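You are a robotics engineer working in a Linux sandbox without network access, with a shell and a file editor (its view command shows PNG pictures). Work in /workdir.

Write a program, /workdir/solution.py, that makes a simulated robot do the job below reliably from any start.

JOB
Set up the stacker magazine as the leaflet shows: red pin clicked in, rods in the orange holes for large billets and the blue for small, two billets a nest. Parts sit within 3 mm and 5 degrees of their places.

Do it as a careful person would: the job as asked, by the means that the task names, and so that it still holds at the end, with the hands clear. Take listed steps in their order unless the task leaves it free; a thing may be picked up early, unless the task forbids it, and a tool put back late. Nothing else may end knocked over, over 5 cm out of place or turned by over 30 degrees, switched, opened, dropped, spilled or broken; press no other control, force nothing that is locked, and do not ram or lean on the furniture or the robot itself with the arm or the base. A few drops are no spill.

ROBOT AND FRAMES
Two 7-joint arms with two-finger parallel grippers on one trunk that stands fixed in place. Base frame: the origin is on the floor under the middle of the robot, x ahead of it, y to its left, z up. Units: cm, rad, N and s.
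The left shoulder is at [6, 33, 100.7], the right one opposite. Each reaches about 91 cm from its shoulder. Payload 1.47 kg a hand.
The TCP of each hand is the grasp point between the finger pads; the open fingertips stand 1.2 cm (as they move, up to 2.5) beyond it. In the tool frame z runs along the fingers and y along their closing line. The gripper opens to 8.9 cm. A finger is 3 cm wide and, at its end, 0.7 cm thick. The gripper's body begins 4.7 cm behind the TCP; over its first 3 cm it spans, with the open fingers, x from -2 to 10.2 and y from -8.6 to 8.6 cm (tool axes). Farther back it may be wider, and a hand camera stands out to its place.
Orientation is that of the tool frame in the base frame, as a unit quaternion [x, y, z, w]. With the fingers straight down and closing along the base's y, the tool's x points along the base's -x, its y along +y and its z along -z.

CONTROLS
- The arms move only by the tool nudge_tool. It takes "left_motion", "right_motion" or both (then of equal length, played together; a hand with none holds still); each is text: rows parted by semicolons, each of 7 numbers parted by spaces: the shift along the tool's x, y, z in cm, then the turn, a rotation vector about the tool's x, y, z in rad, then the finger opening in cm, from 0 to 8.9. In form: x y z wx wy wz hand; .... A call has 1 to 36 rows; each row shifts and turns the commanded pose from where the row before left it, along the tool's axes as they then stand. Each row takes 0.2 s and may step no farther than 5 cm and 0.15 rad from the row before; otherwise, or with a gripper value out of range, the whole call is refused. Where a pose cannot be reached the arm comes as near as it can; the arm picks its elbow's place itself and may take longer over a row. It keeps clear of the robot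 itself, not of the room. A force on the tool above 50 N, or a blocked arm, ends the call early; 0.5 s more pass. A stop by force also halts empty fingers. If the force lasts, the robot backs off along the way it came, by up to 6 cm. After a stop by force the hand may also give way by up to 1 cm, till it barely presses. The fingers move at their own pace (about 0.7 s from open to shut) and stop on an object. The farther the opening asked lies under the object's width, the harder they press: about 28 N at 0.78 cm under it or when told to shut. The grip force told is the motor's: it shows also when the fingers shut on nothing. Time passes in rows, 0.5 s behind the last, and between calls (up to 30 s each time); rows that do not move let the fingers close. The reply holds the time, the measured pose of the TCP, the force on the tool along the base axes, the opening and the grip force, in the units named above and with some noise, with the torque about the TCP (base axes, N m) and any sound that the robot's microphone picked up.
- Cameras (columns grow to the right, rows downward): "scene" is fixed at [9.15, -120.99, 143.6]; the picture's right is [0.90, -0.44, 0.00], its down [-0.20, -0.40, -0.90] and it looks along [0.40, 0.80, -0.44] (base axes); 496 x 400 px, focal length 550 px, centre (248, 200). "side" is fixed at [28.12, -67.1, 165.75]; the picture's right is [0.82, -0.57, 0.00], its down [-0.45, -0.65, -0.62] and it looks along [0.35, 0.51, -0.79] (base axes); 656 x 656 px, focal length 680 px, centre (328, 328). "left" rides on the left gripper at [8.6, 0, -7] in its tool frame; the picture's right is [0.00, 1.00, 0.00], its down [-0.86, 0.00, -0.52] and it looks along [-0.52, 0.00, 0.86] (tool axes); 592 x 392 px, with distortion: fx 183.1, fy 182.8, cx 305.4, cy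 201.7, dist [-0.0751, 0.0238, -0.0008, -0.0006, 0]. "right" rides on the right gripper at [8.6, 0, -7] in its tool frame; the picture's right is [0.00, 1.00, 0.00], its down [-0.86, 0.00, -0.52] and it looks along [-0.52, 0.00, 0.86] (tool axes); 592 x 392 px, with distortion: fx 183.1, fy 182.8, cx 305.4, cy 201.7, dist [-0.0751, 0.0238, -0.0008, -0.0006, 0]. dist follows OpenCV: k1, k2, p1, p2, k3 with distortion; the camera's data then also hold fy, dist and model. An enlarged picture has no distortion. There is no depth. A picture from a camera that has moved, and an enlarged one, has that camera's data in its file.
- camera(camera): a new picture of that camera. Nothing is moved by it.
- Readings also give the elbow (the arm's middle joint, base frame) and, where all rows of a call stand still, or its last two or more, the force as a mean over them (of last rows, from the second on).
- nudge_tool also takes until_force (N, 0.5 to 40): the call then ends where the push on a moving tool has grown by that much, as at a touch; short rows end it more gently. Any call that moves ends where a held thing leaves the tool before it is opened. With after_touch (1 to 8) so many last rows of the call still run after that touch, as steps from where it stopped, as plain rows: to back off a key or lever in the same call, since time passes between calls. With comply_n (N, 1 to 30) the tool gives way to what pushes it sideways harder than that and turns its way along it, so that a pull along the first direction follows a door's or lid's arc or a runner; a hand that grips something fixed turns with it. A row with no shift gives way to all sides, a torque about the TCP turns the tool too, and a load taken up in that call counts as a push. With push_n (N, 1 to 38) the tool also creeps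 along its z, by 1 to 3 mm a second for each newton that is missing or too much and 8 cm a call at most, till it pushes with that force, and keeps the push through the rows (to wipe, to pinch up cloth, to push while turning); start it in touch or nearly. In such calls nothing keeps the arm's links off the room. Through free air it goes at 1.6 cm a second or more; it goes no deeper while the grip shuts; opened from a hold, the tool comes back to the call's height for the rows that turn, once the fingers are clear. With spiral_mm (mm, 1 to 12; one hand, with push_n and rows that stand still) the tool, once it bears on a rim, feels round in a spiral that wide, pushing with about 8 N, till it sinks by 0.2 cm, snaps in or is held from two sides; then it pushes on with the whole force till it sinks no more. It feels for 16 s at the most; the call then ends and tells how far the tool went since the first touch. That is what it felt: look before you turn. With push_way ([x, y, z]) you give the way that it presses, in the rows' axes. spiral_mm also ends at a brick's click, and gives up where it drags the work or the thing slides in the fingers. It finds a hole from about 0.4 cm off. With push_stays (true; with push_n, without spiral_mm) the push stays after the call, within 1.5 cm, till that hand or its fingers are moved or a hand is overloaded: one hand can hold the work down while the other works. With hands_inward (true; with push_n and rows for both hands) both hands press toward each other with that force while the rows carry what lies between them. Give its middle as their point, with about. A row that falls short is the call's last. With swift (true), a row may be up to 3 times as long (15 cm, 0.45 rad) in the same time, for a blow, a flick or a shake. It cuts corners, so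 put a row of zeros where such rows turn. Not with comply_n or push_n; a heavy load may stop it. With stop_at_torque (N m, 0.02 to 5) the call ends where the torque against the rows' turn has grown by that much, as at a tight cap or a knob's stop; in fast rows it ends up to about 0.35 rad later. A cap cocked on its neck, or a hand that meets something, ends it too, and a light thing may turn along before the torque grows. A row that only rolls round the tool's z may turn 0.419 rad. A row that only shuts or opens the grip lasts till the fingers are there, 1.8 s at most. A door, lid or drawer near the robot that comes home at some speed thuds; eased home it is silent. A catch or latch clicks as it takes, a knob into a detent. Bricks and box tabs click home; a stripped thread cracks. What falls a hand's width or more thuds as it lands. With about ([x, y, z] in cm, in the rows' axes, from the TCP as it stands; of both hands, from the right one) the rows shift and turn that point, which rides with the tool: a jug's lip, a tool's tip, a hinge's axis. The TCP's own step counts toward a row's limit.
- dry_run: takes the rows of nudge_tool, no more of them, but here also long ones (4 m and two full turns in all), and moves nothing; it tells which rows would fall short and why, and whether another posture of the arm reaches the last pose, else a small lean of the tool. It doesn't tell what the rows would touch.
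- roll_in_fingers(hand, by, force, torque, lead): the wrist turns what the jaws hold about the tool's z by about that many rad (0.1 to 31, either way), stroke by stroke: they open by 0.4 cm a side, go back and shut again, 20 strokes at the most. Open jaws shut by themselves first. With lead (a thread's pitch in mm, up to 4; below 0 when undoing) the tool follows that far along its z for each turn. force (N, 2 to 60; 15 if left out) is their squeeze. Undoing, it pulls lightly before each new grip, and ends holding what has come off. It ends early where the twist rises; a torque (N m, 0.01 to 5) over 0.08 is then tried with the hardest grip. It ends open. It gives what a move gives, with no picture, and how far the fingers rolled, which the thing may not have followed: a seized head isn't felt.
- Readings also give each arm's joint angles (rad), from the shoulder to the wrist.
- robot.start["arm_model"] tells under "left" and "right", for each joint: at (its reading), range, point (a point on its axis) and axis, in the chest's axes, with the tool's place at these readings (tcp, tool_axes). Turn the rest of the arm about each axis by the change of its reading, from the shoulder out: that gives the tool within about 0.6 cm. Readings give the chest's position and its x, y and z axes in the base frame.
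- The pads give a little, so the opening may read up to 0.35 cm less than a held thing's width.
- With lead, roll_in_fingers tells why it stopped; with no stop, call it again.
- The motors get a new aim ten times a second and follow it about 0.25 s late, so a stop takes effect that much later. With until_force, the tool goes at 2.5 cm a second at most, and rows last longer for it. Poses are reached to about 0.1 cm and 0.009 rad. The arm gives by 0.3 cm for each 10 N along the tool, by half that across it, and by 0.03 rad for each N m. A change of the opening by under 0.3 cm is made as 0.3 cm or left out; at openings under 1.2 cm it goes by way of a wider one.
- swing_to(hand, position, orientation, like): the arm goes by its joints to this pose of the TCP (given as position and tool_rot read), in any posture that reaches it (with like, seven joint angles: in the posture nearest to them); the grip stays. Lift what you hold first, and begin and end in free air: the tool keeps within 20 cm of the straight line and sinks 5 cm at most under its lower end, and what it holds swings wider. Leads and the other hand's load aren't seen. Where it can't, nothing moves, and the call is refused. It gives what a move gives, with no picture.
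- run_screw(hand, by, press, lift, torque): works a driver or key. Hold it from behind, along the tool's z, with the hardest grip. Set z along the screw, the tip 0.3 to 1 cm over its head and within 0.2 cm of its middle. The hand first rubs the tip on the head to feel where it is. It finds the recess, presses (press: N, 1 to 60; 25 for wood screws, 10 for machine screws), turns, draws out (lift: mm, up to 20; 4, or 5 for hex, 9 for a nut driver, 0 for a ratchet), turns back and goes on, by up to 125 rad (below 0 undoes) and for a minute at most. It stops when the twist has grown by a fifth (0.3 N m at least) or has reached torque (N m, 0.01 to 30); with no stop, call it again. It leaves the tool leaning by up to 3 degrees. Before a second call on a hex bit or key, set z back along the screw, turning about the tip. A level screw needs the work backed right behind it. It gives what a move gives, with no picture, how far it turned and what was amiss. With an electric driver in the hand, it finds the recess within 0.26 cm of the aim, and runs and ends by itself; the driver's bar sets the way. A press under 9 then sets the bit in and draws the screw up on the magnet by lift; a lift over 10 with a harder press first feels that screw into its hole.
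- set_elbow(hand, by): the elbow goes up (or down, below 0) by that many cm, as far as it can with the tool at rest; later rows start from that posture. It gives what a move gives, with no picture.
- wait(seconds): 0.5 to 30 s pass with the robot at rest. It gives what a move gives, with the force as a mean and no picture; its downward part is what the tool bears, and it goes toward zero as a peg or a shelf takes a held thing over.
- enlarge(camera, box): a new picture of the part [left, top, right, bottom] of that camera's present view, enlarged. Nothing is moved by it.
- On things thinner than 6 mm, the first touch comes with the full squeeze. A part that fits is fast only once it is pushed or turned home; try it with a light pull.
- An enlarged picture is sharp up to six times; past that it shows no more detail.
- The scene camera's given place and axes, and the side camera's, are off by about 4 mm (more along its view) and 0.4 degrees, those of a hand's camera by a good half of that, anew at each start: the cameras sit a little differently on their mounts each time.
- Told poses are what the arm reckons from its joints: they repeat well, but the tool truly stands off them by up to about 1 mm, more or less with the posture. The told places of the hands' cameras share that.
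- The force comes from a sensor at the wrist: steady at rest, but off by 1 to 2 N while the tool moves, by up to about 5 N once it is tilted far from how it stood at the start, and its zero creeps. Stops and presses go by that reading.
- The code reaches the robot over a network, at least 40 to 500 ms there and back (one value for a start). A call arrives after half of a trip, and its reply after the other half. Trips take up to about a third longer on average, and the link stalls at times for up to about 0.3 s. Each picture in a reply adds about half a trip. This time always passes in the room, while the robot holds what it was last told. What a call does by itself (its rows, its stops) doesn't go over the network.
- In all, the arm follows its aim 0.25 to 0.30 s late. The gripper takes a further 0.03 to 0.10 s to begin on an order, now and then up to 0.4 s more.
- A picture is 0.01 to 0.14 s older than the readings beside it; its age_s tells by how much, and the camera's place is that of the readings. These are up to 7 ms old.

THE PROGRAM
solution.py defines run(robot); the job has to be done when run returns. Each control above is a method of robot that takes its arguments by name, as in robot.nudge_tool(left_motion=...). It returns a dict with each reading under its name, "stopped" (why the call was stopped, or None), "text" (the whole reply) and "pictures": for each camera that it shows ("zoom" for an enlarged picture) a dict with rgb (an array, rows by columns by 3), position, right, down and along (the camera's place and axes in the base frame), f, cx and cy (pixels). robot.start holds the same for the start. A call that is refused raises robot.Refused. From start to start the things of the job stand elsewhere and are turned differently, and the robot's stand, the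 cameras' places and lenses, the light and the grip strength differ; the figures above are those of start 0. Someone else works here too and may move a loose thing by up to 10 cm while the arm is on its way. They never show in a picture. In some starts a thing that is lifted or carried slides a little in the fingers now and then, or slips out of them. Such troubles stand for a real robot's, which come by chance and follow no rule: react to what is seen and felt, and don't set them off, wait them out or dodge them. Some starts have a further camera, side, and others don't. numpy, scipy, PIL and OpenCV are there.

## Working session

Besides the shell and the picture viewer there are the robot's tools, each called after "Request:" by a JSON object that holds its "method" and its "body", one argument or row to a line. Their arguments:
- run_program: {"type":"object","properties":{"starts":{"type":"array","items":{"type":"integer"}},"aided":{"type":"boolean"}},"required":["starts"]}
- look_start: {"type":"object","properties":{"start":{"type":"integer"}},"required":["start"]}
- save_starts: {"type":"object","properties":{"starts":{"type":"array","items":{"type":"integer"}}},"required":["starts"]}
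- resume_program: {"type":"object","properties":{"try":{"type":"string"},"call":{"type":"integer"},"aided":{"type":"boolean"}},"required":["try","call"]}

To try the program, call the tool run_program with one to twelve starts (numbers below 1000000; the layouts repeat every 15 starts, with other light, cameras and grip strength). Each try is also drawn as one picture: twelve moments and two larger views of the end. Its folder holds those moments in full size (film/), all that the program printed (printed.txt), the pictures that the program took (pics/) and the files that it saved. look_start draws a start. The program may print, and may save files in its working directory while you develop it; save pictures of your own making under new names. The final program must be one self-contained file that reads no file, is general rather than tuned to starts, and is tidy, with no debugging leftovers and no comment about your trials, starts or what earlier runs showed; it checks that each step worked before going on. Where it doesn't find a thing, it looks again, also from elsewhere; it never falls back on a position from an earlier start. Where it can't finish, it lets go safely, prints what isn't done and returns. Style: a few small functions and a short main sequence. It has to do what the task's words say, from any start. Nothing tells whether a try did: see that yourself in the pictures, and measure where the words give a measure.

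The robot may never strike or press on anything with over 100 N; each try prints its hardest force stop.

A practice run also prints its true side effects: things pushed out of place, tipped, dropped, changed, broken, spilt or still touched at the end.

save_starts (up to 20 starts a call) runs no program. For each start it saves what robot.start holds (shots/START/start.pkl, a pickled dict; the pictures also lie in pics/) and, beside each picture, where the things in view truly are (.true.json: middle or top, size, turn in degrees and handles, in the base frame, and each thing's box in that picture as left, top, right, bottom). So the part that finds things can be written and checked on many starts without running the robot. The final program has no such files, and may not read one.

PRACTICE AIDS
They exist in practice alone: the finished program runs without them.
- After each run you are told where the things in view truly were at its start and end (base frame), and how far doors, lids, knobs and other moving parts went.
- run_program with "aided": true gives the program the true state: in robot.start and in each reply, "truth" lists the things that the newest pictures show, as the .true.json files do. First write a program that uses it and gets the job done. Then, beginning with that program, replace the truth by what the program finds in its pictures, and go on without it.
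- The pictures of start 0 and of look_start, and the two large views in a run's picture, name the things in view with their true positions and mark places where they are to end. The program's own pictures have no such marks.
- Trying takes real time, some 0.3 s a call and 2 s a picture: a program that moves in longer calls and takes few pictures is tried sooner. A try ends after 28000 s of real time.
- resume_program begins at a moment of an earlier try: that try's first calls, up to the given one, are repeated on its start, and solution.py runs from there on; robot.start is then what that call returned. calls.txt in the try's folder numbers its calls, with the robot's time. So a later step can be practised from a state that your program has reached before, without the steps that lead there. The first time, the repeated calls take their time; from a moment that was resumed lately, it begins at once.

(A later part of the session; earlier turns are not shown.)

```bash
cd /workdir; ls runs | tail -30; cat runs/014_start38/log.txt | head -150
```

```text
002_start0
003_start0
004_start0
005_start15
005_start16
005_start17
005_start18
005_start19
005_start20
005_start21
005_start22
006_start20
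006_start21
006_start22
006_start23
006_start24
006_start25
006_start26
006_start27
006_start28
006_start29
007_start30
008_start30
009_start30
010_start30
011_start30
012_start30
013_start30
014_start31
014_start38
      #1 t2 l [ 44.8   14.64 105.34] y-156 t1 w8.88/8.9 F [ 0.  0. -0.]  E34 q5 -0.0 q6 1.4 q7 -2.3 left joints allow a turn about the tool's z of: [0.698, -5.411]
      #2 t3 l [ 45.52  14.9  105.33] y-132 t3 w8.88/8.9 F [-0.  0. -0.]  E33 q5 0.0 q6 1.4 q7 -1.9 left joints allow a turn about the tool's z of: [1.222, -4.887]
      #3 t5 l [ 46.42  15.08 105.4 ] y-108 t4 w8.88/8.9 F [ 0.  0. -0.]  E33 q5 0.0 q6 1.3 q7 -1.5 left joints allow a turn about the tool's z of: [1.571, -4.538]
      #4 t6 l [ 47.16  15.3  105.47] y-84 t6 w8.88/8.9 F [-0.  0.  0.]  E33 q5 0.1 q6 1.3 q7 -1.1 left joints allow a turn about the tool's z of: [1.92, -4.189]
      #5 t8 l [ 48.03  15.43 105.53] y-60 t7 w8.88/8.9 F [-0.  0.  0.]  E33 q5 0.1 q6 1.2 q7 -0.7 left joints allow a turn about the tool's z of: [2.443, -3.665]
      #6 t10 l [ 48.73  15.73 105.59] y-36 t8 w8.88/8.9 F [0. 0. 0.]  E33 q5 0.0 q6 1.2 q7 -0.3 left joints allow a turn about the tool's z of: [2.793, -3.316]
      #7 t11 l [ 49.65  15.87 105.69] y-12 t9 w8.88/8.9 F [ 0. -0. -0.]  E33 q5 -0.0 q6 1.1 q7 0.2 left joints allow a turn about the tool's z of: [3.316, -2.793]
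      #8 t12 l [ 49.96  16.04 105.73] y-0 t10 w8.88/8.9 F [-0. -0.  0.]  E33 q5 -0.1 q6 1.1 q7 0.4 left joints allow a turn about the tool's z of: [3.491, -2.618]
      #9 t17 r [ 54.68 -23.44 106.01] y72 t18 w8.88/8.9 F [-0. -0. -0.]  E-34 q5 0.2 q6 1.2 q7 -1.2 right joints allow a turn about the tool's z of: [4.189, -2.793]
      #10 t20 r [ 62.02 -19.03 106.68] y-0 t30 w8.88/8.9 F [ 0.  0. -0.]  E-32 q5 -0.2 q6 0.7 q7 0.4 right joints allow a turn about the tool's z of: [2.618, -3.491]
      #11 shot right
      #12 t22 r [ 49.95 -38.   105.59] y0 t10 w8.88/8.9 F [-0.  0. -0.]  E-41 q5 -0.3 q6 1.2 q7 0.1 right joints allow a turn about the tool's z of: [3.142, -3.84]
      #13 t24 l [ 61.84  18.96 106.7 ] y-0 t30 w8.88/8.9 F [ 0. -0. -0.]  E32 q5 -0.2 q6 0.7 q7 0.4 left joints allow a turn about the tool's z of: [3.491, -2.618]
      #14 shot left
plate 0.65 [ 72.   -18.5   77.87   0.  ]
      #15 t28 l [ 50.    19.46 105.69] y-0 t10 w8.88/8.9 F [0. 0. 0.]  E33 q5 -0.1 q6 1.1 q7 0.4 left joints allow a turn about the tool's z of: [3.491, -2.793]
      #16 t31 r [ 69.08 -24.89  92.93] y-68 t25 w8.88/8.9 F [ 0.  0. -0.]  E-21 q5 -0.0 q6 1.1 q7 1.4 right joints allow a turn about the tool's z of: [2.094, -4.712]
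      #17 shot right
      #18 t34 r [ 68.95 -24.85  92.96] y7 t45 w8.88/8.9 F [-0.  0.  0.]  E-32 q5 -0.4 q6 -0.1 q7 0.3 right joints allow a turn about the tool's z of: [4.189, -4.189]
      #19 shot right
      #20 t38 r [ 69.08 -24.88  92.74] y82 t25 w8.88/8.9 F [ 0. -0. -0.]  E-47 q5 -0.5 q6 1.1 q7 -1.1 right joints allow a turn about the tool's z of: [4.712, -2.094]
      #21 t39 r [ 69.13 -25.04  92.84] y82 t25 w8.88/8.9 F [-1.  2.  0.] {'tuck': -13} E-38 q5 0.2 q6 1.1 q7 -1.5 right hand out of reach, approached as far as the arm can: row 1
      #22 shot right
calibrate [ -0.09   0.12   0.24   0.     0.    -0.    71.97 -18.48  77.25  -0.  ] [24, 17, 24, 17] 0.21
calibrate [ -0.1    0.12   0.23   0.     0.    -0.    71.97 -18.48  77.26  -0.  ] [24, 17, 24, 17] 0.2
      #23 t42 r [ 69.07 -24.94  95.66] y82 t25 w8.88/8.9 F [-0. -0. -0.]  E-38 q5 0.2 q6 1.1 q7 -1.5 right joints allow a turn about the tool's z of: [4.712, -2.094]
      #24 t46 r [ 50.13 -56.57 105.78] y0 t10 w8.88/8.9 F [-0.  0. -0.]  E-35 q5 0.1 q6 1.2 q7 -0.6 right joints allow a turn about the tool's z of: [3.491, -2.443]
      #25 t47 l [ 52.83  13.83 102.79] y-24 t14 w8.88/8.9 F [ 0. -0.  0.]  E32 q5 -0.0 q6 1.0 q7 -0.0 left joints allow a turn about the tool's z of: [2.967, -2.967]
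      #26 t49 l [ 55.54   8.3  100.07] y-48 t17 w8.88/8.9 F [0. 0. 0.]  E30 q5 0.2 q6 0.9 q7 -0.5 left joints allow a turn about the tool's z of: [2.443, -3.491]
      #27 t51 l [59.02  1.44 96.62] y-77 t21 w8.88/8.9 F [0. 1. 1.]  E27 q5 0.4 q6 0.9 q7 -1.1 left joints allow a turn about the tool's z of: [2.094, -4.363]
      #28 t52 l [62.82 -6.19 92.82] y-110 t25 w8.88/8.9 F [-0.  0.  0.]  E23 q5 0.3 q6 1.2 q7 -1.5 left joints allow a turn about the tool's z of: [1.745, -4.712]
      #29 shot left
      #30 t55 l [62.81 -6.16 92.96] y-50 t41 w8.88/8.9 F [0. 0. 1.]  E24 q5 0.7 q6 0.2 q7 -0.9 left joints allow a turn about the tool's z of: [3.491, -4.189]
      #31 t57 l [62.77 -6.19 92.85] y-35 t45 w8.88/8.9 F [0. 0. 0.]  E21 q5 0.6 q6 -0.0 q7 -0.5 left joints allow a turn about the tool's z of: [4.014, -4.014]
      #32 shot left
      #33 t60 l [62.76 -6.12 92.79] y36 t26 w8.88/8.9 F [ 1. -0. -1.]  E8 q5 0.5 q6 1.2 q7 1.1 left joints allow a turn about the tool's z of: [4.538, -2.094]
      #34 t61 l [62.8  -6.14 92.93] y40 t25 w8.88/8.9 F [ 0. -0. -1.]  E9 q5 0.5 q6 1.3 q7 1.2 left joints allow a turn about the tool's z of: [4.538, -2.094]
      #35 shot left
calibrate [  0.11   0.08   0.5    0.     0.     0.01  71.91 -18.55  77.49  -0.  ] [13, 15, 24, 18] 0.23
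calibrate [  0.1    0.06   0.5    0.     0.     0.    71.92 -18.55  77.49  -0.  ] [13, 15, 24, 18] 0.21
      #36 t64 l [62.86 -6.2  95.71] y40 t25 w8.88/8.9 F [ 0. -0. -1.]  E9 q5 0.5 q6 1.3 q7 1.2 left joints allow a turn about the tool's z of: [4.538, -2.094]
      #37 t66 l [ 62.08  -4.43 106.69] y0 t30 w8.88/8.9 F [ 0. -0. -1.]  E14 q5 0.4 q6 0.9 q7 0.4 left joints allow a turn about the tool's z of: [3.84, -2.967]
      #38 shot left
      #39 t68 l [ 66.    21.49 106.61] y0 t30 w8.88/8.9 F [-0. -0. -0.]  E24 q5 0.3 q6 0.7 q7 0.0 left joints allow a turn about the tool's z of: [3.316, -3.491]
      #40 shot left
      #41 t70 l [ 49.97  19.5  105.7 ] y-0 t10 w8.88/8.9 F [0. 0. 0.]  E22 q5 0.4 q6 1.2 q7 -0.0 left joints allow a turn about the tool's z of: [3.316, -3.491]
      #42 t72 l [ 49.99  19.5  105.61] y-0 t10 w8.88/8.9 F [0. 0. 0.] {'tuck': -11} E27 q5 0.2 q6 1.1 q7 0.1 left hand out of reach, approached as far as the arm can: row 1
      #43 t74 r [ 61.93 -32.42 106.67] y0 t30 w8.88/8.9 F [0. 0. 0.]  E-32 q5 0.1 q6 0.6 q7 -0.0 right joints allow a turn about the tool's z of: [3.142, -2.967]
      #44 shot right
      #45 t77 r [ 66.03 -58.54 106.68] y0 t30 w8.88/8.9 F [ 0. -0.  0.]  E-40 q5 0.2 q6 0.8 q7 -0.6 right joints allow a turn about the tool's z of: [3.665, -2.618]
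      #46 shot right
rack 0.8 [69.94 13.79 83.58  0.  ]
stock pin 1 0.72 [53.8  9.9] -0.07 [ 66.2 -12.6] 0.76 [53.9  9.9] 0.41 [92.  38.5] -0.29 [ 66.2 -13.1]
stock rod 12 0.82 [63.   9.2] 0.79 [63.  13.8] 0.86 [63.  18.4] 0.84 [67.6  9.2] 0.87 [67.6 13.8] 0.88 [67.6 18.4] 0.80 [72.2  9.2] 0.83 [72.2 13.8] 0.83 [72.2 18.4] 0.74 [76.8  9.2] 0.85 [76.8 13.8] 0.81 [76.8 18.4]
stock large billet 4 0.93 [ 74.9 -53.2] 0.93 [ 91.  -45.1] 0.92 [ 61.3 -49.4] 0.92 [ 55.1 -26.2]
stock small billet 2 0.94 [ 65.9 -61.4] 0.92 [ 70.9 -44.6]
label 209.84
label -331.72
label 179.44
      #47 t88 r [56.52 -4.58 94.78] y-0 t18 w8.88/8.9 F [0. 0. 0.]  E-31 q5 -0.5 q6 0.8 q7 0.9 right joints allow a turn about the tool's z of: [2.269, -4.189]
      #48 t90 r [54.57  6.6  92.26] y0 t16 w8.88/8.9 F [ 0.  0. -0.]  E-26 q5 -0.6 q6 0.9 q7 1.1 right hand out of reach, approached as far as the arm can: row 4 (row 4: the arm would meet the other arm; short by 2.0 cm and 0.0 rad) right joints allow a turn about the tool's z of: [2.094, -4.363]
TROUBLE the right hand was stopped on its way
      #49 t92 r [54.5   6.73 92.25] y0 t16 w8.88/8.9 F [ 0.  0. -0.]  E-26 q5 -0.6 q6 0.9 q7 1.1 right joints allow a turn about the tool's z of: [2.094, -4.363]
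      #50 shot right
      #51 t93 r [54.63  6.48 95.48] y0 t16 w8.88/8.9 F [ 1. -4. -5.]  E-27 q5 -0.6 q6 1.0 q7 1.1 right joints allow a turn about the tool's z of: [2.094, -4.363]
      #52 t96 r [ 61.94 -32.27 107.24] y0 t30 w8.88/8.9 F [ 0.  0. -0.]  E-32 q5 0.0 q6 0.7 q7 -0.0 right joints allow a turn about the tool's z of: [3.142, -2.967]
      #53 shot right
      #54 t99 r [ 65.94 -58.47 106.7 ] y-0 t30 w8.88/8.9 F [-0. -0.  0.]  E-39 q5 0.2 q6 0.8 q7 -0.6 right joints allow a turn about the tool's z of: [3.665, -2.618]
      #55 shot right
      #56 t100 r [ 49.99 -56.54 105.77] y-0 t10 w8.88/8.9 F [ 0.  0. -0.]  E-35 q5 0.1 q6 1.2 q7 -0.6 right joints allow a turn about the tool's z of: [3.491, -2.443]
      #57 t103 l [ 59.75   0.07 106.44] y0 t26 w8.88/8.9 F [ 0.  0. -0.]  E32 q5 -0.8 q6 1.1 q7 1.0 left joints allow a turn about the tool's z of: [4.189, -2.094]
      #58 t104 l [ 59.75   0.09 106.55] y0 t26 w8.88/8.9 F [ 0. -0. -0.] {'tuck': 8} E31 q5 -0.7 q6 1.1 q7 1.0 left hand out of reach, approached as far as the arm can: row 1
      #59 t105 l [ 61.94  -4.47 106.66] y0 t30 w8.88/8.9 F [ 0.  0. -0.]  E30 q5 -1.0 q6 1.2 q7 1.1 left joints allow a turn about the tool's z of: [4.189, -1.92]
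      #60 t106 l [ 61.94  -4.44 106.63] y0 t30 w8.88/8.9 F [ 0.  0. -0.] {'tuck': 10} E30 q5 -1.0 q6 1.2 q7 1.1 left hand out of reach, approached as far as the arm can: row 1
      #61 shot left
      #62 t108 l [ 64.35  11.01 106.65] y0 t30 w8.88/8.9 F [ 0.  0. -0.]  E38 q5 -0.9 q6 1.0 q7 0.9 left joints allow a turn about the tool's z of: [4.014, -2.269]
      #63 t109 l [ 64.38  11.01 106.65] y0 t30 w8.88/8.9 F [ 0. -0. -0.] {'tuck': 10} E34 q5 -0.6 q6 0.9 q7 0.8 left hand out of reach, approached as far as the arm can: row 1
      #64 t111 l [ 66.01  21.49 106.66] y0 t30 w8.88/8.9 F [ 0. -0. -0.]  E35 q5 -0.4 q6 0.7 q7 0.5 left joints allow a turn about the tool's z of: [3.84, -2.618]
      #65 t112 l [ 66.02  21.44 106.68] y0 t30 w8.88/8.9 F [ 0. -0. -0.] {'tuck': 4} E35 q5 -0.4 q6 0.7 q7 0.5 left hand out of reach, approached as far as the arm can: row 1
      #66 shot left
stock pin 1 -0.28 [ 66.2 -13.1] 0.73 [53.8  9.8] -0.07 [ 66.2 -12.6] 0.76 [53.9 10.1] 0.39 [92.  38.5]
stock rod 12 0.83 [63.   9.2] 0.83 [63.  13.8] 0.87 [63.  18.4] 0.84 [67.6  9.2] 0.85 [67.6 13.8] 0.88 [67.6 18.4] 0.75 [72.2  9.2] 0.86 [72.2 13.8] 0.85 [72.2 18.4] 0.72 [76.8  9.2] 0.85 [76.8 13.8] 0.81 [76.8 18.4]
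stock large billet 4 0.94 [ 61.3 -49.4] 0.93 [ 74.9 -53.2] 0.92 [ 91.  -45.1] 0.92 [ 55.1 -26.2]
stock small billet 2 0.94 [ 65.9 -61.4] 0.93 [ 70.9 -44.6]
      #67 t118 l [ 53.88  19.98 105.9 ] y-0 t15 w8.88/8.9 F [ 0.  0. -0.]  E26 q5 0.2 q6 1.0 q7 0.1 left joints allow a turn about the tool's z of: [3.316, -3.491]
      #68 t120 l [ 49.96  19.52 105.79] y0 t10 w8.88/8.9 F [-0.  0.  0.]  E25 q5 0.3 q6 1.2 q7 0.1 left joints allow a turn about the tool's z of: [3.316, -3.491]
      #69 t124 r [52.55 -1.7  93.87] y0 t14 w8.88/8.9 F [0. 0. 0.]  E-30 q5 -0.5 q6 0.9 q7 0.9 right joints allow a turn about the tool's z of: [2.269, -4.363]
      #70 t125 r [53.22  6.86 92.18] y0 t14 w8.88/8.9 F [-0.  0. -0.]  E-27 q5 -0.7 q6 1.0 q7 1.1 right hand out of reach, approached as far as the arm can: row 4 (row 4: the arm would meet the other arm; short by 2.5 cm and 0.0 rad) right joints allow a turn about the tool's z of: [2.094, -4.363]
TROUBLE the right hand was stopped on its way
      #71 t126 r [53.24  6.81 92.21] y0 t14 w8.88/8.9 F [0. 0. 0.]  E-27 q5 -0.7 q6 1.0 q7 1.1 right joints allow a turn about the tool's z of: [2.094, -4.363]
      #72 shot right
      #73 t128 r [53.36  6.51 95.37] y0 t15 w8.88/8.9 F [ 1. -4. -6.]  E-26 q5 -0.4 q6 1.0 q7 1.0 right joints allow a turn about the tool's z of: [2.094, -4.363]
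      #74 t131 r [ 61.79 -32.09 107.31] y-0 t30 w8.88/8.9 F [-0.  0.  0.]  E-33 q5 -0.0 q6 0.7 q7 0.0 right joints allow a turn about the tool's z of: [2.967, -3.142]
      #75 shot right
      #76 t133 r [ 66.   -58.6  106.61] y-0 t30 w8.88/8.9 F [ 0.  0. -0.]  E-38 q5 0.3 q6 0.8 q7 -0.6 right joints allow a turn about the tool's z of: [3.84, -2.443]
      #77 shot right
      #78 t135 r [ 49.96 -56.45 105.81] y0 t10 w8.88/8.9 F [-0.  0.  0.]  E-35 q5 0.1 q6 1.2 q7 -0.6 right joints allow a turn about the tool's z of: [3.491, -2.443]
      #79 t138 l [ 61.8   -4.03 106.56] y0 t30 w8.88/8.9 F [1. 0. 0.]  E30 q5 -1.0 q6 1.2 q7 1.1 left joints allow a turn about the tool's z of: [4.189, -1.92]
      #80 t138 l [ 61.78  -4.06 106.58] y0 t30 w8.88/8.9 F [ 0.  0. -0.] {'tuck': 10} E30 q5 -1.0 q6 1.2 q7 1.1 left hand out of reach, approached as far as the arm can: row 1
      #81 shot left
      #82 t140 l [ 64.26  10.68 106.67] y-0 t30 w8.88/8.9 F [ 0. -0. -0.]  E38 q5 -0.9 q6 1.0 q7 0.9 left joints allow a turn about the tool's z of: [4.014, -2.269]
      #83 t141 l [ 64.27  10.72 106.67] y0 t30 w8.88/8.9 F [ 0. -0. -0.] {'tuck': 10} E34 q5 -0.6 q6 0.9 q7 0.8 left hand out of reach, approached as far as the arm can: row 1
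      #84 t143 l [ 66.04  21.43 106.7 ] y0 t30 w8.88/8.9 F [ 0.  0. -0.]  E35 q5 -0.4 q6 0.7 q7 0.5 left joints allow a turn about the tool's z of: [3.84, -2.618]
      #85 t144 l [ 66.04  21.41 106.71] y-0 t30 w8.88/8.9 F [ 0.  0. -0.] {'tuck': 4} E35 q5 -0.4 q6 0.7 q7 0.5 left hand out of reach, approached as far as the arm can: row 1
      #86 shot left
stock pin 1 -0.27 [ 66.2 -13.1] 0.72 [53.7  9.8] -0.08 [ 66.2 -12.6] 0.76 [53.8 10. ] 0.42 [91.9 38.5]
stock rod 12 0.82 [63.   9.2] 0.85 [63.  13.8] 0.85 [63.  18.4] 0.83 [67.6  9.2] 0.85 [67.6 13.8] 0.89 [67.6 18.4] 0.75 [72.2  9.2] 0.87 [72.2 13.8] 0.84 [72.2 18.4] 0.73 [76.8  9.2] 0.83 [76.8 13.8] 0.82 [76.8 18.4]
stock large billet 4 0.93 [ 61.3 -49.4] 0.93 [ 74.9 -53.2] 0.92 [ 91.  -45.1] 0.92 [ 55.1 -26.2]
stock small billet 2 0.93 [ 65.8 -61.4] 0.92 [ 70.9 -44.6]
      #87 t152 l [ 53.92  20.09 105.93] y-0 t15 w8.88/8.9 F [-0.  0. -0.]  E26 q5 0.2 q6 1.0 q7 0.1 left joints allow a turn about the tool's z of: [3.316, -3.491]
      #88 t153 l [ 50.01  19.45 105.75] y-0 t10 w8.88/8.9 F [-0.  0. -0.]  E26 q5 0.3 q6 1.2 q7 0.1 left joints allow a turn about the tool's z of: [3.316, -3.491]
      #89 t157 r [52.84 -1.69 93.97] y-0 t14 w8.88/8.9 F [0. 0. 0.]  E-29 q5 -0.4 q6 0.8 q7 0.9 right joints allow a turn about the tool's z of: [2.269, -4.363]
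      #90 t158 r [53.23  6.81 92.29] y-0 t14 w8.88/8.9 F [-0.  0.  0.]  E-25 q5 -0.5 q6 0.9 q7 1.1 right hand out of reach, approached as far as the arm can: row 4 (row 4: the arm would meet the other arm; short by 2.6 cm and 0.0 rad) right joints allow a turn about the tool's z of: [2.094, -4.363]
TROUBLE the right hand was stopped on its way
      #91 t159 r [53.23  6.78 92.32] y-0 t14 w8.88/8.9 F [-0. -0.  0.]  E-25 q5 -0.5 q6 0.9 q7 1.1 right joints allow a turn about the tool's z of: [2.094, -4.363]
      #92 shot right
      #93 t160 r [53.28  6.49 95.33] y-0 t14 w8.88/8.9 F [ 1. -4. -6.]  E-26 q5 -0.5 q6 1.0 q7 1.0 right joints allow a turn about the tool's z of: [2.094, -4.363]
      #94 t164 r [ 61.99 -32.17 107.21] y0 t30 w8.88/8.9 F [ 0. -0.  0.]  E-32 q5 0.0 q6 0.7 q7 0.0 right joints allow a turn about the tool's z of: [3.142, -2.967]
      #95 shot right
      #96 t166 r [ 65.92 -58.62 106.78] y-0 t30 w8.88/8.9 F [ 0. -0.  0.]  E-38 q5 0.3 q6 0.8 q7 -0.6 right joints allow a turn about the tool's z of: [3.84, -2.443]
      #97 shot right
      #98 t168 r [ 50.06 -56.41 105.78] y-0 t10 w8.88/8.9 F [-0.  0.  0.]  E-35 q5 0.1 q6 1.2 q7 -0.6 right joints allow a turn about the tool's z of: [3.491, -2.443]
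      #99 t170 l [ 61.52  -3.55 106.51] y0 t29 w8.88/8.9 F [ 0. -0. -0.]  E30 q5 -1.0 q6 1.2 q7 1.1 left joints allow a turn about the tool's z of: [4.189, -1.92]
      #100 t171 l [ 61.49  -3.52 106.51] y0 t29 w8.88/8.9 F [ 0. -0.  0.] {'tuck': 10} E30 q5 -1.0 q6 1.2 q7 1.1 left hand out of reach, approached as far as the arm can: row 1
      #101 t173 l [ 61.92  -4.55 106.77] y0 t30 w8.88/8.9 F [ 0. -0. -0.]  E30 q5 -1.0 q6 1.2 q7 1.1 left joints allow a turn about the tool's z of: [4.189, -1.92]
      #102 t174 l [ 61.92  -4.55 106.76] y0 t30 w8.88/8.9 F [ 0. -0. -0.] {'tuck': 10} E30 q5 -1.0 q6 1.2 q7 1.1 left hand out of reach, approached as far as the arm can: row 1
      #103 shot left
      #104 t176 l [ 64.37  11.05 106.61] y0 t30 w8.88/8.9 F [ 0. -0. -0.]  E38 q5 -0.9 q6 1.0 q7 0.9 left joints allow a turn about the tool's z of: [4.014, -2.269]
      #105 t177 l [ 64.42  11.14 106.68] y0 t30 w8.88/8.9 F [ 0. -0. -0.] {'tuck': 11} E35 q5 -0.6 q6 0.9 q7 0.8 left hand out of reach, approached as far as the arm can: row 1
      #106 t179 l [ 66.02  21.5  106.65] y-0 t30 w8.88/8.9 F [ 0. -0. -0.]  E36 q5 -0.4 q6 0.7 q7 0.5 left joints allow a turn about the tool's z of: [3.84, -2.618]
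      #107 t180 l [ 66.02  21.49 106.65] y-0 t30 w8.88/8.9 F [ 0. -0. -0.] {'tuck': 5} E36 q5 -0.4 q6 0.7 q7 0.5 left hand out of reach, approached as far as the arm can: row 1
      #108 shot left
stock pin 1 -0.27 [ 66.2 -13. ] 0.73 [53.8  9.8] -0.07 [ 66.2 -12.5] 0.76 [53.9 10. ] 0.40 [91.9 38.5]
stock rod 12 0.83 [63.   9.2] 0.84 [63.  13.8] 0.84 [63.  18.4] 0.84 [67.6  9.2] 0.89 [67.6 13.8] 0.86 [67.6 18.4] 0.80 [72.2  9.2] 0.87 [72.2 13.8] 0.84 [72.2 18.4] 0.73 [76.8  9.2] 0.81 [76.8 13.8] 0.85 [76.8 18.4]
stock large billet 4 0.93 [ 74.9 -53.2] 0.92 [ 91.  -45.1] 0.92 [ 61.3 -49.6] 0.92 [ 55.  -25.9]
stock small billet 2 0.94 [ 65.8 -61.4] 0.92 [ 70.9 -44.6]
      #109 t187 l [ 53.85  19.96 105.95] y-0 t15 w8.88/8.9 F [ 0.  0. -0.]  E25 q5 0.2 q6 1.1 q7 0.1 left joints allow a turn about the tool's z of: [3.316, -3.491]
      #110 t188 l [ 50.04  19.49 105.69] y-0 t10 w8.88/8.9 F [ 0. -0. -0.]  E24 q5 0.3 q6 1.2 q7 0.0 left joints allow a turn about the tool's z of: [3.316, -3.491]
      #111 t192 r [52.64 -1.67 93.88] y0 t14 w8.88/8.9 F [0. 0. 0.]  E-29 q5 -0.4 q6 0.9 q7 0.9 right joints allow a turn about the tool's z of: [2.269, -4.363]
      #112 t194 r [53.23  6.8  92.21] y0 t15 w8.88/8.9 F [ 0.  0. -0.]  E-26 q5 -0.6 q6 0.9 q7 1.1 right hand out of reach, approached as far as the arm can: row 4 (row 4: the arm would meet the other arm; short by 2.6 cm and 0.0 rad) right joints allow a turn about the tool's z of: [2.094, -4.363]
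TROUBLE the right hand was stopped on its way
      #113 t194 r [53.24  6.79 92.21] y0 t15 w8.88/8.9 F [ 0.  0. -0.]  E-26 q5 -0.6 q6 0.9 q7 1.1 right joints allow a turn about the tool's z of: [2.094, -4.363]
      #114 shot right
      #115 t196 r [53.28  6.63 93.81] y0 t15 w8.88/8.9 F [0. 0. 1.]  E-26 q5 -0.5 q6 1.0 q7 1.1 right joints allow a turn about the tool's z of: [2.094, -4.363] stopped in row 2 (left hand): the force on the tool passed its limit at 50 N (the readings are from after the stop)
      #116 t199 r [ 62.03 -32.42 106.8 ] y0 t30 w8.88/8.9 F [0. 0. 0.]  E-32 q5 0.0 q6 0.7 q7 -0.0 right joints allow a turn about the tool's z of: [3.142, -2.967]
      #117 shot right
      #118 t202 r [ 65.88 -58.52 106.69] y-0 t30 w8.88/8.9 F [ 0. -0. -0.]  E-39 q5 0.3 q6 0.8 q7 -0.6 right joints allow a turn about the tool's z of: [3.665, -3.142]
      #119 shot right
      #120 t203 r [ 49.99 -56.54 105.76] y-0 t10 w8.88/8.9 F [-0.  0. -0.]  E-35 q5 0.1 q6 1.2 q7 -0.6 right joints allow a turn about the tool's z of: [3.491, -2.443]
      #121 t206 l [ 61.97  -4.55 106.78] y0 t30 w8.88/8.9 F [ 0. -0. -0.]  E15 q5 0.3 q6 0.9 q7 0.4 left joints allow a turn about the tool's z of: [3.84, -2.967]
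```

```bash
cd /workdir; cat src/a_head.py src/d_arm.py
```

```text
"""Sets up the stacker magazine: the red pin, four guide rods a nest, then two layers of billets."""
import math
from dataclasses import dataclass, replace
from functools import cache

import cv2
import numpy as np
from scipy.ndimage import median_filter
from scipy.optimize import least_squares
from scipy.spatial.transform import Rotation

DEG = math.pi / 180
UP = np.array([0.0, 0.0, 1.0])

# Sizes of the fixtures in cm; points on them are counted from their middles.
PLATE_SIZE, RACK_SIZE = (16.0, 35.7, 3.2), (28.0, 14.3, 2.5)
NESTS = np.array([(0, 11.44), (0, 0), (0, -11.44)])
ORANGE = 3.3 * np.array([(1, 0), (0, 1), (0, -1), (-1, 0)])
BLUE = 2.5 * math.sqrt(0.5) * np.array([(1, 1), (1, -1), (-1, 1), (-1, -1)])
RINGS = [(nest + hole, warmth) for nest in NESTS for holes, warmth in ((ORANGE, 1), (BLUE, -1)) for hole in holes]
RED_HOLE, LABEL = (-5.75, 5.72), (-6.1, 0.0)
TABS = [(x, y) for x in (-5.0, 5.0) for y in (-19.2, 19.2)]
RACK_HOLES = [(4.6 * i, 4.6 * j) for i in (-1.5, -0.5, 0.5, 1.5) for j in (-1, 0, 1)]
HOLE_DEPTH, RACK_DEPTH, PIN_SHAFT, WALL = 2.0, 2.1, 1.8, 67.0
# The pin's head, collar and shaft: paint (1 red, 2 grey) and outline as (distance from the head's end, radius).
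PIN_OUTLINE = [(1, [(0, 0.95), (0.3, 1.2), (1.75, 1.2), (2.0, 1.0)]), (1, [(2.0, 0.85), (2.8, 0.85)]),
               (2, [(2.8, 0.5), (4.6, 0.5)])]


@dataclass(frozen=True)
class Kind:
    """A sort of round part. Its grips, best first, are (distance of the pads from its top, its width there)."""
    name: str
    count: int
    radius: float
    length: float
    grips: tuple


PIN = Kind("pin", 1, 1.2, 4.6, ((0.3, 2.4), (-0.25, 2.4), (1.2, 2.4), (5.0, 1.0)))
ROD = Kind("rod", 12, 0.6, 9.0, ((1.1, 1.2),))
LARGE = Kind("large billet", 4, 2.6, 4.0, ((0.5, 5.2),))
SMALL = Kind("small billet", 2, 1.8, 4.0, ((0.3, 3.6),))


@dataclass(eq=False)
class Part:
    """A part, or a place for one: the middle of its top (the pin's head) and the way from foot to top."""
    kind: Kind
    top: np.ndarray
    axis: np.ndarray

    @property
    def lying(self):
        return abs(self.axis[2]) < 0.7

    @property
    def middle(self):
        return self.top - self.axis * self.kind.length / 2

    @property
    def bearing(self):
        return math.atan2(self.axis[1], self.axis[0])

    @property
    def half_height(self):
        return self.kind.radius if self.lying else self.kind.length / 2


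class Trouble(Exception):
    """A step that did not work."""


def heading(yaw):
    return np.stack([np.cos(yaw), np.sin(yaw), np.zeros_like(yaw)], -1)


def turned(points, yaw):
    return np.asarray(points) @ [[math.cos(yaw), math.sin(yaw)], [-math.sin(yaw), math.cos(yaw)]]


def on(pose, point, height=0.0):
    """The place in the base frame of a point on a fixture whose top has the pose (x, y, z, yaw)."""
    return np.append(pose[:2] + turned(point, pose[3]), pose[2] + height)


def at_height(place, height):
    return np.append(place[:2], height)


def apart(a, b):
    return math.dist(a[:2], b[:2])


# ---------------------------------------------------------------- the arms

WIDE, NARROW = [130, 85, 480, 317], [155, 100, 455, 300]
WIDEST, WRIST = 8.9, 24.66
USUAL, LEVEL = 30 * DEG, 55 * DEG


def frame(yaw, tilt):
    """Tool axes of a hand that points down, leant by tilt towards yaw, the side that its camera is on."""
    ahead, c, s = heading(yaw), np.cos(tilt)[..., None], np.sin(tilt)[..., None]
    return np.stack([c * ahead + s * UP, np.cross(ahead, UP), s * ahead - c * UP], -1)


def wrapped(angle):
    return (angle + math.pi) % (2 * math.pi) - math.pi


def fingertip(opening):
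    return np.interp(opening, [0, 2.4, 3.6, 5.2, 7, 8.9], [2.5, 2.53, 2.48, 2.26, 1.85, 1.22])


def patch(corner, along, across):
    counts = [math.ceil(np.linalg.norm(side) / 0.9) + 1 for side in (along, across)]
    return np.array([np.add(corner, np.multiply(along, a) + np.multiply(across, b))
                     for a in np.linspace(0, 1, counts[0]) for b in np.linspace(0, 1, counts[1])])


@cache
def hand_points(opening):
    """Points on the hand in the tool frame: those of the fingers, and those of the rest."""
    y, z, elbow = opening / 2, fingertip(opening), 5.3 + 0.37 * opening
    finger = np.concatenate([patch((-1.5, y, z), (3, 0, 0), (0, 0, -5)),
                             patch((-1.5, y + 0.7, z), (3, 0, 0), (0, 0.5, -3.2)),
                             patch((-1.5, y + 1.7, z - 3.3), (3, 0, 0), (0, 0, -1.7))])
    link = patch((-0.6, y + 1.7, z - 4.5), (1.2, 0, 0), (0, elbow - y - 1.7, 0.8 - z))
    rest = [patch((x0, -half, z0), (x1 - x0, 0, z1 - z0), (0, 2 * half, 0)) for x0, z0, x1, z1, half in (
        (2.4, -4.4, -2.4, -4.4, 5), (-2.4, -4.4, -3.7, -14.5, 5), (-5.6, -8.2, -5.6, -12.3, 1.7),
        (-4.7, -14.5, -4.7, -29, 3.5), (2.4, -4.7, 10.2, -4.7, 1.7), (10.2, -4.7, 10.8, -9, 1.7))]
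    return np.concatenate([finger, finger * (1, -1, 1)]), np.concatenate([link, link * (1, -1, 1), *rest])


class Arm:
    def __init__(self, robot, side):
        self.robot, self.side, self.sign = robot, side, 1 if side == "left" else -1
        self.shoulder = np.add(robot.start["chest position"], (6, 33 * self.sign, 0))
        self.mount, self.opening, self.heard = np.zeros(6), WIDEST, ""
        self.yaw = self.sign * robot.start[side + "_joint angles"][6]
        self.work_at(-22.0 if side == "left" else 0.0)
        self.read(robot.start)

    def work_at(self, middle):
        """Sets the y of the bench's middle. The wall's door handle limits how far left the left forearm may go."""
        self.home = np.array([50, middle + 38 * self.sign, self.shoulder[2] + 5])
        self.limit = middle + WALL - 20 if self.side == "left" else math.inf

    def read(self, reply):
        self.stopped, self.heard = reply.get("stopped"), self.heard + (reply.get("heard") or "")
        self.tcp, self.force, self.elbow, self.joints = (np.array(reply[f"{self.side}_{name}"], float) for name in
                                                         ("position", "contact_force", "elbow", "joint angles"))
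        self.width, self.axes = reply[self.side + "_width"], Rotation.from_quat(reply[self.side + "_tool_rot"]).as_matrix()
        self.yaw += wrapped(math.atan2(self.axes[0, 1], -self.axes[1, 1]) - self.yaw)
        self.tilt = math.atan2(self.axes[2, 0], -self.axes[2, 2])
        self.reply = reply  #DEV

    def azimuth(self, place):
        return math.atan2(place[1] - self.shoulder[1], place[0] - self.shoulder[0])

    def spare_reach(self, tcp, axes):
        """How much farther the arm could stretch in that pose; 0 where the wrist is too near the wall."""
        wrist = tcp - WRIST * axes[:, 2]
        along, across, aside = (wrist - self.shoulder) @ axes[:, ::-1]
        past_handle = np.clip(1.5 * (wrist[0] - 64), 0, 6)
        return (64.9 - math.hypot(along, math.hypot(across, aside) - 7.63)) * (wrist[1] < self.limit + past_handle)

    def inward(self, tcp, axes):
        """The TCP shifted so far from the wall that the forearm can pass the door handle."""
        wrist = tcp - WRIST * axes[:, 2]
        return tcp - (0, max(wrist[1] - self.limit, 0) * (wrist[0] > 55), 0)

    def play(self, steps, **options):
        """Plays steps of the tool; tells whether they ran to their end."""
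        for first in range(0, len(steps), 36):
            rows = "; ".join(" ".join(f"{v:.5f}" for v in (*step, self.opening)) for step in steps[first:first + 36])
            self.read(self.robot.nudge_tool(**{self.side + "_motion": rows}, **options))
            note_move(self, options)  #DEV
            if self.stopped:
                return False
        return True

    def stay(self, rows=1, **options):
        return self.play([np.zeros(6)] * rows, **options)

    def grip(self, opening):
        self.opening = float(np.clip(opening, 0, WIDEST))
        self.stay()

    def move(self, tcp, yaw=None, tilt=None, **options):
        """Goes straight to a pose; tells whether it got there."""
        start = np.array([self.yaw, self.tilt])
        change = np.zeros(2) if yaw is None else (yaw, tilt) - start
        askew = Rotation.from_matrix(frame(*start).T @ self.axes).as_rotvec()
        turn = np.linalg.norm(change) + np.linalg.norm(askew)
        count = math.ceil(max(np.linalg.norm(tcp - self.tcp) / 3.5, turn / 0.12, 1))
        frames = [frame(*(start + share * change)) @ Rotation.from_rotvec(askew * (1 - share)).as_matrix()
                  for share in np.linspace(0, 1, count + 1)]
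        steps = [(*(a.T @ (tcp - self.tcp) / count), *Rotation.from_matrix(a.T @ b).as_rotvec())
                 for a, b in zip(frames, frames[1:])]
        return self.play(steps + [np.zeros(6)], **options) and np.linalg.norm(tcp - self.tcp) < 0.8

    def rise(self, height):
        return self.tcp[2] > height - 0.5 or self.move(at_height(self.tcp, height))

    def tuck(self):
        """Raises the elbow if it has swung towards the wall, or far to either side."""
        aside = (self.elbow - self.shoulder) @ heading(self.azimuth(self.tcp - WRIST * self.axes[:, 2]) + 90 * DEG)
        if abs(aside) > 11 or aside > 2 and self.elbow[1] > self.limit - 5:
            self.read(self.robot.set_elbow(hand=self.side, by=30))
            note_move(self, dict(tuck=round(aside)))  #DEV

    def cross(self, tcp, yaw, tilt):
        """A straight move, in stages that are too short for the elbow to swing out to the wall."""
        while True:
            way = np.append(tcp - self.tcp, (yaw - self.yaw, tilt - self.tilt))
            rows = max(np.linalg.norm(way[:3]) / 3.5, np.linalg.norm(way[3:]) / 0.12)
            if rows < 0.3:
                return
            share = min(np.clip((self.limit + 8 - self.elbow[1]) / 1.5, 3.5, 16) / rows, 1)
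            if not self.move(self.tcp + share * way[:3], *((self.yaw, self.tilt) + share * way[3:])):
                raise Trouble(f"the {self.side} hand was stopped on its way")
            self.tuck()
            if share == 1:
                return

    def swing(self, tilt):
        """Tilts the hand past the line of the forearm: by the joints if it can, so that the wrist does not flip."""
        like = [*self.joints[:4].tolist(), 0.0, 0.6 if tilt < LEVEL else -1.0, 0.0]
        try:
            self.read(self.robot.swing_to(hand=self.side, position=self.tcp.tolist(), like=like,
                                          orientation=Rotation.from_matrix(frame(self.yaw, tilt)).as_quat().tolist()))
            note_move(self, dict(swing=1))  #DEV
        except self.robot.Refused:
            note('SWING REFUSED')  #DEV
            self.cross(self.tcp, self.yaw, tilt)

    def travel(self, tcp, yaw, tilt):
        """Goes to a pose that is high enough for nothing to be in the way; it rises first."""
        self.rise(min(tcp[2], self.home[2] - 10))
        self.cross(self.inward(self.tcp, self.axes), self.yaw, self.tilt)
        if self.tilt > LEVEL and (tilt < LEVEL or apart(tcp, self.tcp) > 8):
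            self.swing(USUAL)
        if self.tilt < LEVEL < tilt:
            self.cross(tcp, yaw, USUAL)
            self.swing(tilt)
        self.cross(self.inward(tcp, frame(yaw, tilt)), yaw, tilt)
        self.cross(tcp, yaw, tilt)

    def park(self):
        self.travel(self.home, 0.0, 10 * DEG)

    def shot(self, box=NARROW):
        shot = self.robot.enlarge(camera=self.side, box=box)["pictures"]["zoom"]
        note_shot(self, shot)  #DEV
        return shot

    def look(self, box=NARROW):
        return View(self.shot(box), self.mount)
```

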